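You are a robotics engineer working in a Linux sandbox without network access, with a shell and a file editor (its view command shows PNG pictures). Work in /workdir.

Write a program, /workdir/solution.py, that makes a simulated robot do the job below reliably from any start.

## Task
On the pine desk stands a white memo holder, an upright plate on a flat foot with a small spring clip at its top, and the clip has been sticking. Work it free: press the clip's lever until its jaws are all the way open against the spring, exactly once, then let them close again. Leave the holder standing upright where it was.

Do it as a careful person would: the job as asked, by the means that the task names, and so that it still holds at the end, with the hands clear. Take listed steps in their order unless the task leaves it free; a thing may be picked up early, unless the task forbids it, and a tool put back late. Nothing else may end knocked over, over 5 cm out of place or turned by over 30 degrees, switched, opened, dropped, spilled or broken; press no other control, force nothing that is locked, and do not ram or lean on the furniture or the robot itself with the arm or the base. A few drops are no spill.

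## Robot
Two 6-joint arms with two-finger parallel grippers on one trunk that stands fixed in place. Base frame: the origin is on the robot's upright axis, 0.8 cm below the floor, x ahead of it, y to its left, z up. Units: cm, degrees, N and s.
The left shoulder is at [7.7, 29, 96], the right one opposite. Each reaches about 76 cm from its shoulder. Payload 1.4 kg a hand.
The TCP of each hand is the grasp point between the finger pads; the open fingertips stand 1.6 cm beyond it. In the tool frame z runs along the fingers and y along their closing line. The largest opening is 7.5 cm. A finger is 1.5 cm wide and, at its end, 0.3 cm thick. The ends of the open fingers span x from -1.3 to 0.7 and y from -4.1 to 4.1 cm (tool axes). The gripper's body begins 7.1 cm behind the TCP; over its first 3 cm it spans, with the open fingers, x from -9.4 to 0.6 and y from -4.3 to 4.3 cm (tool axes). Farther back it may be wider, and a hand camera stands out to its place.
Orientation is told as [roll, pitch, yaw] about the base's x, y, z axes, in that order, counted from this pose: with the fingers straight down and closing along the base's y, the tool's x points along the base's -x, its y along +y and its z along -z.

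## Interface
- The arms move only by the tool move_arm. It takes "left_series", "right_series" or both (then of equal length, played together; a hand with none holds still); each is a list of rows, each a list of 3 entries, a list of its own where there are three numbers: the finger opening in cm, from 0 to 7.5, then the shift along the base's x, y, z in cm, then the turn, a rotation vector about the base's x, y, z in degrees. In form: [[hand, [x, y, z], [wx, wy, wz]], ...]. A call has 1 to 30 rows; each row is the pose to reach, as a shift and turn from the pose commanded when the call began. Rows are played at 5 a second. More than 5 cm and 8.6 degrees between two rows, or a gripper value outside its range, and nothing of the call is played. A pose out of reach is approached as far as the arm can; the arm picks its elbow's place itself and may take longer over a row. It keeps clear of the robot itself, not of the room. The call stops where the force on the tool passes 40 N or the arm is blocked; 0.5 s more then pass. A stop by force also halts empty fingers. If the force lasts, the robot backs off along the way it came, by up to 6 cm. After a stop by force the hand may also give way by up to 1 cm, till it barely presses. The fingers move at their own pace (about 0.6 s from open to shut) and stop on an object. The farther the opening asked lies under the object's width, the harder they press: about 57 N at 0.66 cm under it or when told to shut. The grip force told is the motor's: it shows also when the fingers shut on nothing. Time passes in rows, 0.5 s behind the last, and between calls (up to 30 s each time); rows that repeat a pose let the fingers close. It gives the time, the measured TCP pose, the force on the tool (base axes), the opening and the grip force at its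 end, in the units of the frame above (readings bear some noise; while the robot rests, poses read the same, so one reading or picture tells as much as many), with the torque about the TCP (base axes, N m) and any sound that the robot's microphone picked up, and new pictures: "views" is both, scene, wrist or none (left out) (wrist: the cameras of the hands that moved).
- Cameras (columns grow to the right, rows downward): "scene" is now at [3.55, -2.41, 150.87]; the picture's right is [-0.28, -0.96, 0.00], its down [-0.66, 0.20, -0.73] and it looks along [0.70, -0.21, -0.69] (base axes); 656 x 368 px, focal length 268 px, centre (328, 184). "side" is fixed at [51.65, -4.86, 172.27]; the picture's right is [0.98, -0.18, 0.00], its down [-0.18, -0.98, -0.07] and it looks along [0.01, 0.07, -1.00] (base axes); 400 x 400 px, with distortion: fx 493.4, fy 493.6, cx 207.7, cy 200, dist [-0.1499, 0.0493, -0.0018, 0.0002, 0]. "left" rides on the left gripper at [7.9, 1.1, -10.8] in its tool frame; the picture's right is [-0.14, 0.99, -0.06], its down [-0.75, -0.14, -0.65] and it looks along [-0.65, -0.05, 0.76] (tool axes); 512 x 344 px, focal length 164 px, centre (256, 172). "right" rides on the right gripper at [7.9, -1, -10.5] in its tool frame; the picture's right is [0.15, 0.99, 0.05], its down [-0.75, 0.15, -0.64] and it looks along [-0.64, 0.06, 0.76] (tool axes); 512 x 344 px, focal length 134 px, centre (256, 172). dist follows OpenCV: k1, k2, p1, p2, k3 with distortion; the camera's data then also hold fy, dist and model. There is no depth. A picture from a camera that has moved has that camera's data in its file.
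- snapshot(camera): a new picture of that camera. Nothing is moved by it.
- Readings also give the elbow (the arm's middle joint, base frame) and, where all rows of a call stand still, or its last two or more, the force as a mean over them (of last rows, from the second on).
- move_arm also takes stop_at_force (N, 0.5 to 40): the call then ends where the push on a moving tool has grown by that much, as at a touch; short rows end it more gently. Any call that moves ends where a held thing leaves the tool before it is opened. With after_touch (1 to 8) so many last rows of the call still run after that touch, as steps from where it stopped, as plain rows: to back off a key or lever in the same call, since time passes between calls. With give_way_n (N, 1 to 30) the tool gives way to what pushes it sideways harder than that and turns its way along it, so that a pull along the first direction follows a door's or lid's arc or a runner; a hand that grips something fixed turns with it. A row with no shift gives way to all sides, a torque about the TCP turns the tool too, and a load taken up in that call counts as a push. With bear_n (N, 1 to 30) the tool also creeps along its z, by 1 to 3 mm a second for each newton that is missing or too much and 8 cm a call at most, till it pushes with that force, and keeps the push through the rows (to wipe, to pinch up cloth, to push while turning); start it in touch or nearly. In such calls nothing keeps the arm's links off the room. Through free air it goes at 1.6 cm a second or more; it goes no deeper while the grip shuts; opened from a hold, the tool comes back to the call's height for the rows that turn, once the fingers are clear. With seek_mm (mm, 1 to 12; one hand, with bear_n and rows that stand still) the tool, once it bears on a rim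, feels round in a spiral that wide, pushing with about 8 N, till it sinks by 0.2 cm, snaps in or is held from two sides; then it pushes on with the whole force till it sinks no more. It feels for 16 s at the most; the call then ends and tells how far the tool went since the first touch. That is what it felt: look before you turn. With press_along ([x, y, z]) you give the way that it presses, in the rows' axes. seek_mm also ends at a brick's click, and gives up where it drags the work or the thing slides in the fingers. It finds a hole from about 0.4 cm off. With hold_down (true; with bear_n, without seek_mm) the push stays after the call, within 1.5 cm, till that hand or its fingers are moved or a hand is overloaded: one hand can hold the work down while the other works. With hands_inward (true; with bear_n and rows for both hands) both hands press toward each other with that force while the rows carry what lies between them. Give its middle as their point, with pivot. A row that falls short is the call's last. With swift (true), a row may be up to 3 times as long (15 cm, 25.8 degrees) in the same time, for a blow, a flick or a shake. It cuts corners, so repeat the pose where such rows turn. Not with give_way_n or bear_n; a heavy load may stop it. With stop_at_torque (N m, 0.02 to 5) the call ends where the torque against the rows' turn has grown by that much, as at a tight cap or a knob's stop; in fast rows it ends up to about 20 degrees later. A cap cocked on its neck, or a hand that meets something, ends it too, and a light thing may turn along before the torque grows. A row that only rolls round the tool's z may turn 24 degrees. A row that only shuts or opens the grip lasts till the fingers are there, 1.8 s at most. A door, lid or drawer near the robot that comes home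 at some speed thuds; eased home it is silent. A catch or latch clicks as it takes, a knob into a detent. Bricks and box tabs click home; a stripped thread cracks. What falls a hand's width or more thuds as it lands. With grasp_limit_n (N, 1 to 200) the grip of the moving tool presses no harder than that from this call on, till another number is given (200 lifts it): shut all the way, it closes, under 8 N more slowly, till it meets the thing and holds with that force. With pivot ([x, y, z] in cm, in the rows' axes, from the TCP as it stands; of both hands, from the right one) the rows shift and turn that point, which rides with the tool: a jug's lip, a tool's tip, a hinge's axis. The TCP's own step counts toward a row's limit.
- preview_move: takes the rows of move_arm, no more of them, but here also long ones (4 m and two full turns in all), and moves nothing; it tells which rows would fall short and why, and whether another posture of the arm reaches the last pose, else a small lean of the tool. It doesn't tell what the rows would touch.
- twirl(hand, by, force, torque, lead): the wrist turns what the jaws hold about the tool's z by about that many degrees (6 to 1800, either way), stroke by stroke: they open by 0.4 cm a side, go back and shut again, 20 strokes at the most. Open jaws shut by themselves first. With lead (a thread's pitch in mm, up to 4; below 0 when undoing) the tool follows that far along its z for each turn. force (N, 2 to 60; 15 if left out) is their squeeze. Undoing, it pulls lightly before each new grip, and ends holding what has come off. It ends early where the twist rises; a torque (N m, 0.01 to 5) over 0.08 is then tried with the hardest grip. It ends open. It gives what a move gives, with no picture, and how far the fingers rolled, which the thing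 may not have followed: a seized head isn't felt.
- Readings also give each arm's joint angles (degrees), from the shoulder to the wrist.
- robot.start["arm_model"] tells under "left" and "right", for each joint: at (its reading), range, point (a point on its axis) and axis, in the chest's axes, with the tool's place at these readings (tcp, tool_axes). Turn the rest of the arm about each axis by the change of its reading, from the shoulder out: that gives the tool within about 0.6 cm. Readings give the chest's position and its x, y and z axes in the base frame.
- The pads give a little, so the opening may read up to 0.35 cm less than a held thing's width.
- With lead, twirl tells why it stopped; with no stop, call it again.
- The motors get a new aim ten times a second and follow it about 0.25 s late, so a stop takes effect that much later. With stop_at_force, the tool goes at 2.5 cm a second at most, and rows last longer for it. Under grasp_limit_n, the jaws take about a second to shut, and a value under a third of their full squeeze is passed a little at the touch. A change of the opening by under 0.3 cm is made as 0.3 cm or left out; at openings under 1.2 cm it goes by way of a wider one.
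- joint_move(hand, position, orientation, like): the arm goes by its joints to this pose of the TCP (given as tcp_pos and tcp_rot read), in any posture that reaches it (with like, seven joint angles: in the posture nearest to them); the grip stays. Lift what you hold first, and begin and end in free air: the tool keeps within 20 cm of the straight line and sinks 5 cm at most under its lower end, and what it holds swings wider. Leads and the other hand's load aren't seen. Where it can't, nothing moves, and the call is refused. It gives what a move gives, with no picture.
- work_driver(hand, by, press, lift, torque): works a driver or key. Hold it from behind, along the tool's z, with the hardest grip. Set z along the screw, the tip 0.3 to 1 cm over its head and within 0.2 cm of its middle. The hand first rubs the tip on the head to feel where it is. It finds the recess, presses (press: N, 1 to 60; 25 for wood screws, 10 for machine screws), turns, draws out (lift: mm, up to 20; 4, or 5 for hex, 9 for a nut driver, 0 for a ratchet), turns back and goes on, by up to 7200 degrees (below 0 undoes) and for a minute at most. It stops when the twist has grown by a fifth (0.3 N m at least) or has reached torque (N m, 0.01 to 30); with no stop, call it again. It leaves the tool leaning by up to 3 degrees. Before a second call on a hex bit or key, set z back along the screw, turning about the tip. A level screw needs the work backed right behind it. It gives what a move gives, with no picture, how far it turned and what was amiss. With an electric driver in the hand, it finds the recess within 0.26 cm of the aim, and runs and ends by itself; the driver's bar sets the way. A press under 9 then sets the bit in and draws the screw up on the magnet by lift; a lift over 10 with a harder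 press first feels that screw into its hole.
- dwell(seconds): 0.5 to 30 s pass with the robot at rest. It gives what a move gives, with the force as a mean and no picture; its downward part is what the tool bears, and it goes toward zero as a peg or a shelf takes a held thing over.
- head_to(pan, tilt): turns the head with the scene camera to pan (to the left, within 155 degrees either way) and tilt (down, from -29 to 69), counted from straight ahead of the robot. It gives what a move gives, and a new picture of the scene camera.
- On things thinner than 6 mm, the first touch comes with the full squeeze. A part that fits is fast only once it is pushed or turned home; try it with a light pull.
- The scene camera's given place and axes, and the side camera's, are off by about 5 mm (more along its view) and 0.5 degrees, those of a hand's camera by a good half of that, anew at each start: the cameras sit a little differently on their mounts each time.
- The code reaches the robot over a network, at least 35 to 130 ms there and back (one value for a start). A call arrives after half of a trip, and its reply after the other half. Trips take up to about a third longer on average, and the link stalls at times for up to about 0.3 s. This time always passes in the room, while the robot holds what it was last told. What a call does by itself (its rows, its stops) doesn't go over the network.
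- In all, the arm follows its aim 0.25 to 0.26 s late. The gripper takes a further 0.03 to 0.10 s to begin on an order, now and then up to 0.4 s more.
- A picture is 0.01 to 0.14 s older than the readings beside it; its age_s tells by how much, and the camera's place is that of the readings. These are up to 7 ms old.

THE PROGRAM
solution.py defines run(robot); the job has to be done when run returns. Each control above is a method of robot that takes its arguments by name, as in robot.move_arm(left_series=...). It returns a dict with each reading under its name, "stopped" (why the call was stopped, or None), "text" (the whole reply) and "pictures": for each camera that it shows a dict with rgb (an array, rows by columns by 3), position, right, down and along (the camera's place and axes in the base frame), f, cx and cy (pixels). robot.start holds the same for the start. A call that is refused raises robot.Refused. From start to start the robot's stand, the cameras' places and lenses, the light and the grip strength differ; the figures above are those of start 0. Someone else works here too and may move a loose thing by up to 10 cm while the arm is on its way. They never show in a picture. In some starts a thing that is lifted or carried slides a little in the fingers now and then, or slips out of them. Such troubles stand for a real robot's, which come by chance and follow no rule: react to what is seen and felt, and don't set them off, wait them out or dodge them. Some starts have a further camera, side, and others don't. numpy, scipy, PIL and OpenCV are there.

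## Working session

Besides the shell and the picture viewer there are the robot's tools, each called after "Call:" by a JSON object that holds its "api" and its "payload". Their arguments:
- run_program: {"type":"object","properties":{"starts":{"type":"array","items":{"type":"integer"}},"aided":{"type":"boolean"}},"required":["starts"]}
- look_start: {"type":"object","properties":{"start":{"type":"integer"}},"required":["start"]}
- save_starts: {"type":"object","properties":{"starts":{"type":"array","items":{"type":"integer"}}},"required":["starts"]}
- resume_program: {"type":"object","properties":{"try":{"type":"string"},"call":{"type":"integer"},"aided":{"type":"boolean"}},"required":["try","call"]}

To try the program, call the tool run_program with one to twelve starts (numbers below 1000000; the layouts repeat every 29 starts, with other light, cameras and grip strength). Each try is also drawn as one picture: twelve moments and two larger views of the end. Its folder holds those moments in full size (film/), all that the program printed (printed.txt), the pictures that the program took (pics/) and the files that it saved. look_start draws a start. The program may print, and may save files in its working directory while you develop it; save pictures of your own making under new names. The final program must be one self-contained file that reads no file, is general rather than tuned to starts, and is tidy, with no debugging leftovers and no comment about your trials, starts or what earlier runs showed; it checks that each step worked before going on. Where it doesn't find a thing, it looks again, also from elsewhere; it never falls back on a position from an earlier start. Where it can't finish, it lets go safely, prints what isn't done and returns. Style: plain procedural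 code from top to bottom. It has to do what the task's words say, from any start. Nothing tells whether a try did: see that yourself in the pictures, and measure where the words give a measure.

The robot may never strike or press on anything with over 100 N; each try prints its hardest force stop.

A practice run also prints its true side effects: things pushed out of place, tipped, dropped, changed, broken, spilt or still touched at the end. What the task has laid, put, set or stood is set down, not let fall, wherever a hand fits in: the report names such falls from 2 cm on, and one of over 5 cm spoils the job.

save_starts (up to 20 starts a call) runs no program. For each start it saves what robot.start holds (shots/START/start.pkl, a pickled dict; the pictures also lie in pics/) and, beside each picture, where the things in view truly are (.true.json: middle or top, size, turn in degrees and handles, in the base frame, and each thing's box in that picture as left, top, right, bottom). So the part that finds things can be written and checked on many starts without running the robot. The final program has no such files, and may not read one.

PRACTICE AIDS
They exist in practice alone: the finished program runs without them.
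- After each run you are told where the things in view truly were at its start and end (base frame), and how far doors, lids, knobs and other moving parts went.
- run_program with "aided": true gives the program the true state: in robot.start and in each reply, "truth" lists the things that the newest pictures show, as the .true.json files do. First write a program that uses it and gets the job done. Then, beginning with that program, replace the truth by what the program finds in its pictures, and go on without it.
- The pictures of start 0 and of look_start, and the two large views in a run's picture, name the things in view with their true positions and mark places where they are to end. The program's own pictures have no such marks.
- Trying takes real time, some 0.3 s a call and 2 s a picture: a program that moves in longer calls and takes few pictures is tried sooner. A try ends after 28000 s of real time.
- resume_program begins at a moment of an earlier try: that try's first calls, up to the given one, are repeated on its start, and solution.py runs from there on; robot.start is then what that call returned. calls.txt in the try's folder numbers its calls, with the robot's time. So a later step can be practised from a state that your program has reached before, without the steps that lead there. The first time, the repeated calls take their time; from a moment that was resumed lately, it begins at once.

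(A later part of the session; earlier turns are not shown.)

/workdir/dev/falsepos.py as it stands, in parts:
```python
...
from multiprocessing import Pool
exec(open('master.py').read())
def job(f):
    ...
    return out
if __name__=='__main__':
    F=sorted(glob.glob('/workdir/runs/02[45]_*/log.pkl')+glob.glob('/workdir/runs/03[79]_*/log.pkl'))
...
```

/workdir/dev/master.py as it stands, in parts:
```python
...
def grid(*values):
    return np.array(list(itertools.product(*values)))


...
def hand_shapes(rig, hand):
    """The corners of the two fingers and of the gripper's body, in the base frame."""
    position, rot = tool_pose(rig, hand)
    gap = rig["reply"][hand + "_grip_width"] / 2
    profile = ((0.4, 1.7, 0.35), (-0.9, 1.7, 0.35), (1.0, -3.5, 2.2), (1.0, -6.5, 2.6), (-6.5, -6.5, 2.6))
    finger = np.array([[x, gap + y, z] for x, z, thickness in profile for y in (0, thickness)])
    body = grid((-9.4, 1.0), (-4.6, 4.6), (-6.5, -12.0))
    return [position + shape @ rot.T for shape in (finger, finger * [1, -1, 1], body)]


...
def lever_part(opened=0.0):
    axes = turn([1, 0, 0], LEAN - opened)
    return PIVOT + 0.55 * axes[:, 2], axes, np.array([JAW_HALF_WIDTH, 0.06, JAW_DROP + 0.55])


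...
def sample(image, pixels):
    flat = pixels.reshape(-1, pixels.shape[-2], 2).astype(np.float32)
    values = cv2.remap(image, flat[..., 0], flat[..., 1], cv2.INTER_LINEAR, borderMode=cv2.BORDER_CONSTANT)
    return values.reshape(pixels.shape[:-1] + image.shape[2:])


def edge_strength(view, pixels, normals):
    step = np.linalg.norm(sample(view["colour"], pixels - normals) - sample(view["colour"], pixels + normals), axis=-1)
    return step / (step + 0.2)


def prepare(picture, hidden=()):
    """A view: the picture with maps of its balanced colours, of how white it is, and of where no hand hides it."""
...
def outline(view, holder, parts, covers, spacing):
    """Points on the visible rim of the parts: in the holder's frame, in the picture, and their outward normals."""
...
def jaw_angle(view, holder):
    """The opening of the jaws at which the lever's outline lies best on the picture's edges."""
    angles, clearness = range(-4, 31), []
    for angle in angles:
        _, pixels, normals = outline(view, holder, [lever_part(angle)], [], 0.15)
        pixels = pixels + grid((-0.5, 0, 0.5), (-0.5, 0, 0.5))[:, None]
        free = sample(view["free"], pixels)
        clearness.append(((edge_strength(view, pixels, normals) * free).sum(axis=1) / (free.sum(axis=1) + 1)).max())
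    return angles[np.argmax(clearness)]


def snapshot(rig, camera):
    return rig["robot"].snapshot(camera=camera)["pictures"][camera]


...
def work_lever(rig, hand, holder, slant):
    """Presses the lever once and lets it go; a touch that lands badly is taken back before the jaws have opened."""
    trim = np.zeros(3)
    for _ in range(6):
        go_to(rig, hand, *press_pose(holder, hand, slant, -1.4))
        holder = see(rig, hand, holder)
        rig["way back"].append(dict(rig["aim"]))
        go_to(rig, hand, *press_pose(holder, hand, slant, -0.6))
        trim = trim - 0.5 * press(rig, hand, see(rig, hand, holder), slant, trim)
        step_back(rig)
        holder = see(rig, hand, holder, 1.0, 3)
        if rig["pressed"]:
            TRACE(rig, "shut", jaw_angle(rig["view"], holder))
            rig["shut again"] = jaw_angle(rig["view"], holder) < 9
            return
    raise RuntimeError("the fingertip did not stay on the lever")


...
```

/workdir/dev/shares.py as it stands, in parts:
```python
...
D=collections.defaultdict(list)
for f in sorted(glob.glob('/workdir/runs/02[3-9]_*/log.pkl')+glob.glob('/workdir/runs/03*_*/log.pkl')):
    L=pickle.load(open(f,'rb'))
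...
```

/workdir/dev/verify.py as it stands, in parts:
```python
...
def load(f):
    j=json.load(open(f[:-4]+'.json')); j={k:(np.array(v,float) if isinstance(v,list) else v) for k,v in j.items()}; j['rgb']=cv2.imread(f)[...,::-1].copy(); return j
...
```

Call:
{"api": "run_program", "payload": {"starts": [718940,414435,678139], "aided": true}}

```text
start 718940: the program ran to its end; ended at 131 s after 83 calls; force stops 0; side effects: none; picture: runs/041_start718940/film.png
truly, at the start (base frame, cm): memo holder jaw middle [69.0, 1.2, 89.5], turned to -0.0 degrees (shut 0.0, open 25.0); blue phone stand back rest middle [59.7, -26.7, 79.9], turned to 27.0 degrees (shut 10.0, open 84.0); blue phone stand middle [59.8, -26.7, 75.7], turned -131.0 degrees; mouse middle [53.5, -40.9, 77.1], turned -109.0 degrees; mouse pad middle [52.7, -40.2, 75.2], turned -134.0 degrees; mouse left button middle [56.5, -40.8, 78.1], slid to -0.0 (shut 0.0, open 0.2); pine desk right first drawer middle [41.0, -36.5, 63.9], slid to 0.0 (shut 0.0, open 40.0)
truly, at the end (base frame, cm): memo holder jaw middle [69.2, 1.5, 89.5], turned to -0.0 degrees (shut 0.0, open 25.0); blue phone stand back rest middle [59.7, -26.7, 79.9], turned to 27.0 degrees (shut 10.0, open 84.0); mouse middle [53.5, -40.9, 77.1], turned -109.0 degrees; mouse left button middle [56.5, -40.8, 78.1], slid to -0.0 (shut 0.0, open 0.2); mouse pad middle [52.7, -40.2, 75.2], turned -134.0 degrees; mouse right button middle [55.8, -42.9, 78.1], slid to -0.0 (shut 0.0, open 0.2); blue phone stand middle [59.8, -26.7, 75.7], turned -131.0 degrees; address book middle [39.5, -52.4, 75.6], turned -129.0 degrees; answering machine page key middle [66.8, -35.7, 78.5], slid to -0.0 (shut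 0.0, open 0.2); cordless phone end key middle [71.0, -38.9, 85.8], slid to -0.0 (shut 0.0, open 0.1); answering machine erase key middle [68.9, -34.2, 78.5], slid to -0.0 (shut 0.0, open 0.2); pine desk right first drawer middle [41.0, -36.5, 63.9], slid to 0.0 (shut 0.0, open 40.0); answering machine play key middle [71.0, -32.6, 78.5], slid to -0.0 (shut 0.0, open 0.2); cordless phone middle [72.6, -39.2, 84.0], turned -144.0 degrees; keyboard number pad three key middle [71.3, -24.2, 77.0], slid to -0.0 (shut 0.0, open 0.3); keyboard number pad six key middle [72.6, -25.5, 77.0], slid to -0.0 (shut 0.0, open 0.3)
truly, parts that move: memo holder jaw turns from 0 (shut) to 25 (open) degrees: -0 at the start, -0 to 25 on the way, -0 at the end; blue phone stand back rest turns from 10 (shut) to 84 (open) degrees: 27 at the start, 27 to 27 on the way, 27 at the end; mouse left button slides from 0 (shut) to 2 (open) mm: -0 at the start, -0 to -0 on the way, -0 at the end; pine desk right first drawer slides from 0 (shut) to 400 (open) mm: 0 at the start, 0 to 0 on the way, 0 at the end; mouse right button slides from 0 (shut) to 2 (open) mm: -0 at the start, -0 to -0 on the way, -0 at the end; answering machine page key slides from 0 (shut) to 2 (open) mm: -0 at the start, -0 to -0 on the way, -0 at the end; answering machine erase key slides from 0 (shut) to 2 (open) mm: -0 at the start, -0 to -0 on the way, -0 at the end; answering machine play key slides from 0 (shut) to 2 (open) mm: -0 at the start, -0 to -0 on the way, -0 at the end
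Done.
[off [-0.9  0.7 -0.1]] [plan left 25.0 0 [ -1. -65.] 30] [finger [-0.2  0.   0.5] 30] [grip 2.1 4.6 1.93] 1:-0.0/6.3/-0.0/x-0.0 3:1.7/12.9/0.1 5:7.7/19.9/-0.0 7:12.4/26.9/0.0 10:19.5/33.1/-0.0 <thud> 13:25.0/38.3/-0.1 16:25.0/39.1/-0.1 19:25.0/39.6/-0.1/x-0.2 [shut 4] [0.2 0.3 4.1] min share 0.73

start 414435: the program ran to its end; ended at 127 s after 80 calls; force stops 0; side effects: none; picture: runs/041_start414435/film.png
truly, at the start (base frame, cm): blue phone stand back rest middle [58.2, -38.4, 80.0], turned to 27.0 degrees (shut 10.0, open 84.0); mouse middle [45.7, -48.1, 77.3], turned -135.0 degrees; mouse pad middle [45.3, -47.2, 75.4], turned -160.0 degrees; blue phone stand middle [58.3, -38.5, 75.9], turned -143.0 degrees; mouse left button middle [48.5, -49.3, 78.2], slid to -0.0 (shut 0.0, open 0.2); mouse right button middle [46.9, -50.9, 78.2], slid to -0.0 (shut 0.0, open 0.2)
truly, at the end (base frame, cm): memo holder jaw middle [69.9, -8.9, 88.7], turned to -0.0 degrees (shut 0.0, open 25.0); blue phone stand back rest middle [58.2, -38.4, 80.0], turned to 27.0 degrees (shut 10.0, open 84.0); mouse middle [45.7, -48.1, 77.3], turned -135.0 degrees; mouse pad middle [45.3, -47.2, 75.4], turned -160.0 degrees; mouse left button middle [48.5, -49.3, 78.2], slid to -0.0 (shut 0.0, open 0.2); blue phone stand middle [58.3, -38.5, 75.9], turned -143.0 degrees; mouse right button middle [46.9, -50.9, 78.2], slid to -0.0 (shut 0.0, open 0.2); answering machine page key middle [63.1, -46.1, 78.7], slid to -0.0 (shut 0.0, open 0.2); answering machine erase key middle [65.4, -44.8, 78.7], slid to -0.0 (shut 0.0, open 0.2); keyboard number pad three key middle [68.9, -35.2, 77.2], slid to -0.0 (shut 0.0, open 0.3); cordless phone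 end key middle [66.9, -49.8, 86.0], slid to -0.0 (shut 0.0, open 0.1); cordless phone three key middle [66.6, -49.9, 84.0], slid to -0.0 (shut 0.0, open 0.1); keyboard number pad zero key middle [70.6, -31.3, 77.2], slid to -0.0 (shut 0.0, open 0.3); pine desk right first drawer middle [37.4, -43.9, 64.2], slid to 0.0 (shut 0.0, open 40.0); answering machine play key middle [67.6, -43.6, 78.7], slid to -0.0 (shut 0.0, open 0.2); cordless phone call key middle [68.8, -48.7, 86.0], slid to -0.0 (shut 0.0, open 0.1)
truly, parts that move: blue phone stand back rest turns from 10 (shut) to 84 (open) degrees: 27 at the start, 27 to 27 on the way, 27 at the end; mouse left button slides from 0 (shut) to 2 (open) mm: -0 at the start, -0 to -0 on the way, -0 at the end; mouse right button slides from 0 (shut) to 2 (open) mm: -0 at the start, -0 to -0 on the way, -0 at the end; answering machine page key slides from 0 (shut) to 2 (open) mm: -0 at the start, -0 to -0 on the way, -0 at the end; answering machine erase key slides from 0 (shut) to 2 (open) mm: -0 at the start, -0 to -0 on the way, -0 at the end; keyboard number pad three key slides from 0 (shut) to 3 (open) mm: -0 at the start, -0 to -0 on the way, -0 at the end; keyboard number pad zero key slides from 0 (shut) to 3 (open) mm: -0 at the start, -0 to -0 on the way, -0 at the end; answering machine play key slides from 0 (shut) to 2 (open) mm: -0 at the start, -0 to -0 on the way, -0 at the end
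Done.
[off [ 0.  -0.1 -0.1]] [plan left 25.0 0 [ -6. -35.] 30] [finger [-0.3 -0.2  0.8] 30] [grip 2.0 3.7 1.57] 1:-0.0/-0.5/0.1/x0.1 3:5.4/8.5/0.0 5:9.7/14.0/0.1 7:15.5/18.3/0.0 <thud> 10:24.5/28.2/0.0 13:25.0/29.9/0.0 16:25.0/28.9/-0.0 19:25.0/29.0/0.0/x0.1 [shut 3] [-0.1  0.2 -0.9] min share 0.78

start 678139: the program ran to its end; ended at 130 s after 83 calls; force stops 0; side effects: none; picture: runs/041_start678139/film.png
truly, at the start (base frame, cm): memo holder jaw middle [66.7, 10.7, 88.5], turned to -0.0 degrees (shut 0.0, open 25.0); memo holder middle [67.5, 10.9, 81.9], turned -79.0 degrees; blue phone stand back rest middle [60.3, -21.4, 80.1], turned to 27.0 degrees (shut 10.0, open 84.0); mouse middle [49.6, -33.4, 77.3], turned -127.0 degrees; mouse pad middle [49.1, -32.5, 75.5], turned -152.0 degrees; mouse left button middle [52.6, -34.2, 78.3], slid to -0.0 (shut 0.0, open 0.2); mouse right button middle [51.2, -36.0, 78.3], slid to -0.0 (shut 0.0, open 0.2)
truly, at the end (base frame, cm): memo holder jaw middle [66.4, 11.1, 88.5], turned to -0.0 degrees (shut 0.0, open 25.0); mouse middle [49.6, -33.4, 77.3], turned -127.0 degrees; mouse right button middle [51.2, -36.0, 78.3], slid to -0.0 (shut 0.0, open 0.2); mouse left button middle [52.6, -34.2, 78.3], slid to -0.0 (shut 0.0, open 0.2); mouse pad middle [49.1, -32.5, 75.5], turned -152.0 degrees; blue phone stand back rest middle [60.3, -21.4, 80.1], turned to 27.0 degrees (shut 10.0, open 84.0); address book middle [40.1, -45.4, 75.9], turned -128.0 degrees; blue phone stand middle [60.2, -21.4, 76.0], turned 160.0 degrees; cordless phone end key middle [71.5, -31.6, 86.1], slid to -0.0 (shut 0.0, open 0.1); answering machine page key middle [67.2, -28.4, 78.8], slid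 to -0.0 (shut 0.0, open 0.2); memo pad middle [49.7, -52.9, 77.9], turned -139.0 degrees; pine desk right first drawer middle [41.4, -29.5, 64.2], slid to 0.0 (shut 0.0, open 40.0); postcard box middle [49.8, -52.6, 76.4], turned -129.0 degrees; cordless phone call key middle [73.2, -30.3, 86.1], slid to -0.0 (shut 0.0, open 0.1); answering machine erase key middle [69.3, -26.8, 78.8], slid to -0.0 (shut 0.0, open 0.2); memo holder middle [67.3, 11.3, 81.9], turned -78.0 degrees
truly, parts that move: memo holder jaw turns from 0 (shut) to 25 (open) degrees: -0 at the start, -0 to 25 on the way, -0 at the end; blue phone stand back rest turns from 10 (shut) to 84 (open) degrees: 27 at the start, 27 to 27 on the way, 27 at the end; mouse left button slides from 0 (shut) to 2 (open) mm: -0 at the start, -0 to -0 on the way, -0 at the end; mouse right button slides from 0 (shut) to 2 (open) mm: -0 at the start, -0 to -0 on the way, -0 at the end; answering machine page key slides from 0 (shut) to 2 (open) mm: -0 at the start, -0 to -0 on the way, -0 at the end; cordless phone end key slides from 0 (shut) to 1 (open) mm: -0 at the start, -0 to -0 on the way, -0 at the end; pine desk right first drawer slides from 0 (shut) to 400 (open) mm: 0 at the start, 0 to 0 on the way, 0 at the end; cordless phone call key slides from 0 (shut) to 1 (open) mm: -0 at the start, -0 to -0 on the way, -0 at the end
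Done.
[off [-0.3  0.   0.9]] [plan left 10.0 0 [0. 5.] 30] [finger [ 0.1 -0.2  0.5] 30] [grip 2.4 2.0 0.5] 1:0.6/-3.9/-0.1/x-0.1 3:6.4/1.7/-0.1 5:11.2/7.0/-0.1 7:18.5/12.5/-0.0 <thud> 10:25.0/19.2/-0.1 13:25.0/18.7/-0.1 16:25.0/18.6/-0.1 19:25.0/18.6/-0.0/x-0.0 [shut -3] [-0.3  0.4  1. ] min share 0.77
```

```bash
cd /workdir/dev; cp solution_v040.py ../solution.py; cat > ja2.py <<'E'
import pickle,glob,numpy as np
from multiprocessing import Pool
exec(open('master.py').read())
def ja(view,holder,offs):
    angles, clearness = range(-4, 31), []
    for angle in angles:
        _, pixels, normals = outline(view, holder, [lever_part(angle)], [], 0.15)
        pixels = pixels + grid(offs,offs)[:, None]
        free = sample(view["free"], pixels)
        clearness.append(((edge_strength(view, pixels, normals) * free).sum(axis=1) / (free.sum(axis=1) + 1)).max())
    return angles[np.argmax(clearness)]
V=[np.arange(-k,k+.1,.5) for k in (.5,1,1.5,2,3)]
def job(f):
    cv2.setNumThreads(1); out=[]
    for e in pickle.load(open(f,'rb')):
        if e['tag']!='near' or e['prior'][0]>2: continue
        (c,p),=e['pictures'].items()
        j=[t['now'] for t in e['truth'] or [] if t['name']=='memo holder jaw']
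        if e['last'][c+'_grip_width']>0.1 or not j or 1<j[0]<24: continue
        v=prepare(p,hand_shapes({'reply':e['last']},c))
        out.append((f.split('/')[3],e['n'],e['prior'][0],j[0],[ja(v,e['holder'],o) for o in V]))
    return out
if __name__=='__main__':
    F=sorted(glob.glob('/workdir/runs/02[3-9]_*/log.pkl')+glob.glob('/workdir/runs/0[34]*/log.pkl'))
    with Pool(2) as p: R=sum(p.map(job,F),[])
    for name,S in (('after',[r for r in R if r[2]==1.0 and r[3]<1]),('shut',[r for r in R if r[3]<1]),('open',[r for r in R if r[3]>23])):
        A=np.array([r[4] for r in S]); print(name,len(A),'>=9:',(A>=9).sum(0),'>=12',(A>=12).sum(0),'median',np.median(A,0),'max',A.max(0),'min',A.min(0))
    for r in R:
        if '718940' in r[0]: print(r)
E
python ja2.py
```

```text
after 61 >=9: [0 0 0 0 0] >=12 [0 0 0 0 0] median [0. 0. 0. 0. 0.] max [5 5 6 6 6] min [-3 -2 -3 -3 -3]
shut 257 >=9: [0 0 0 0 0] >=12 [0 0 0 0 0] median [0. 0. 0. 0. 0.] max [6 5 6 6 6] min [-4 -4 -4 -4 -4]
open 170 >=9: [170 170 170 169 168] >=12 [169 170 170 169 168] median [25. 25. 25. 25. 25.] max [30 30 30 30 30] min [10 20 20  7  4]
('041_start718940', 38, 0.6, -0.0, [-1, -1, -1, -1, -1])
('041_start718940', 41, 0.6, -0.0, [0, -1, -1, -1, -1])
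('041_start718940', 43, 0.6, -0.0, [-1, 0, -2, -2, -2])
('041_start718940', 46, 0.6, -0.0, [-1, -2, -2, -2, -2])
('041_start718940', 57, 0.6, 25.0, [10, 22, 27, 26, 26])
('041_start718940', 60, 0.6, 25.0, [12, 22, 27, 26, 26])
('041_start718940', 63, 0.6, 25.0, [23, 27, 27, 27, 27])
('041_start718940', 66, 1.0, -0.0, [4, 1, 0, 0, 0])
```

```bash
cd /workdir/dev; python - <<'E'
s=open('master.py').read()
for old,new in (('grid((-0.5, 0, 0.5), (-0.5, 0, 0.5))[:, None]','grid(*[np.linspace(-1.5, 1.5, 7)] * 2)[:, None]'),('jaw_angle(rig["view"], holder) < 9','jaw_angle(rig["view"], holder) < 10')):
    assert old in s; s=s.replace(old,new)
open('master.py','w').write(s)
E
grep -v 'TRACE(' master.py > ../solution.py; grep -c TRACE ../solution.py; awk 'length>120' ../solution.py; grep -nE 'open\(|pickle|truth' ../solution.py; python mock.py 5 17 2>&1 | tail -5; diff solution_v040.py ../solution.py; cp ../solution.py solution_v042.py
python -c "
for n in [777461, 379545, 320370, 349432, 560294, 611054, 272913, 905397, 158056, 836373, 471547, 690218]: print(n%29,end=' ')"
```

```text
0
Not done: the jaws were not seen shut again
ok 5 87 calls 552 rows
Not done: the jaws were not found to be all the way open
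ok 17 75 calls 368 rows
560c560
<         pixels = pixels + grid((-0.5, 0, 0.5), (-0.5, 0, 0.5))[:, None]
---
>         pixels = pixels + grid(*[np.linspace(-1.5, 1.5, 7)] * 2)[:, None]
928c928
<             rig["shut again"] = jaw_angle(rig["view"], holder) < 9
---
>             rig["shut again"] = jaw_angle(rig["view"], holder) < 10
0 22 7 11 14 24 23 17 6 13 7 18 
```

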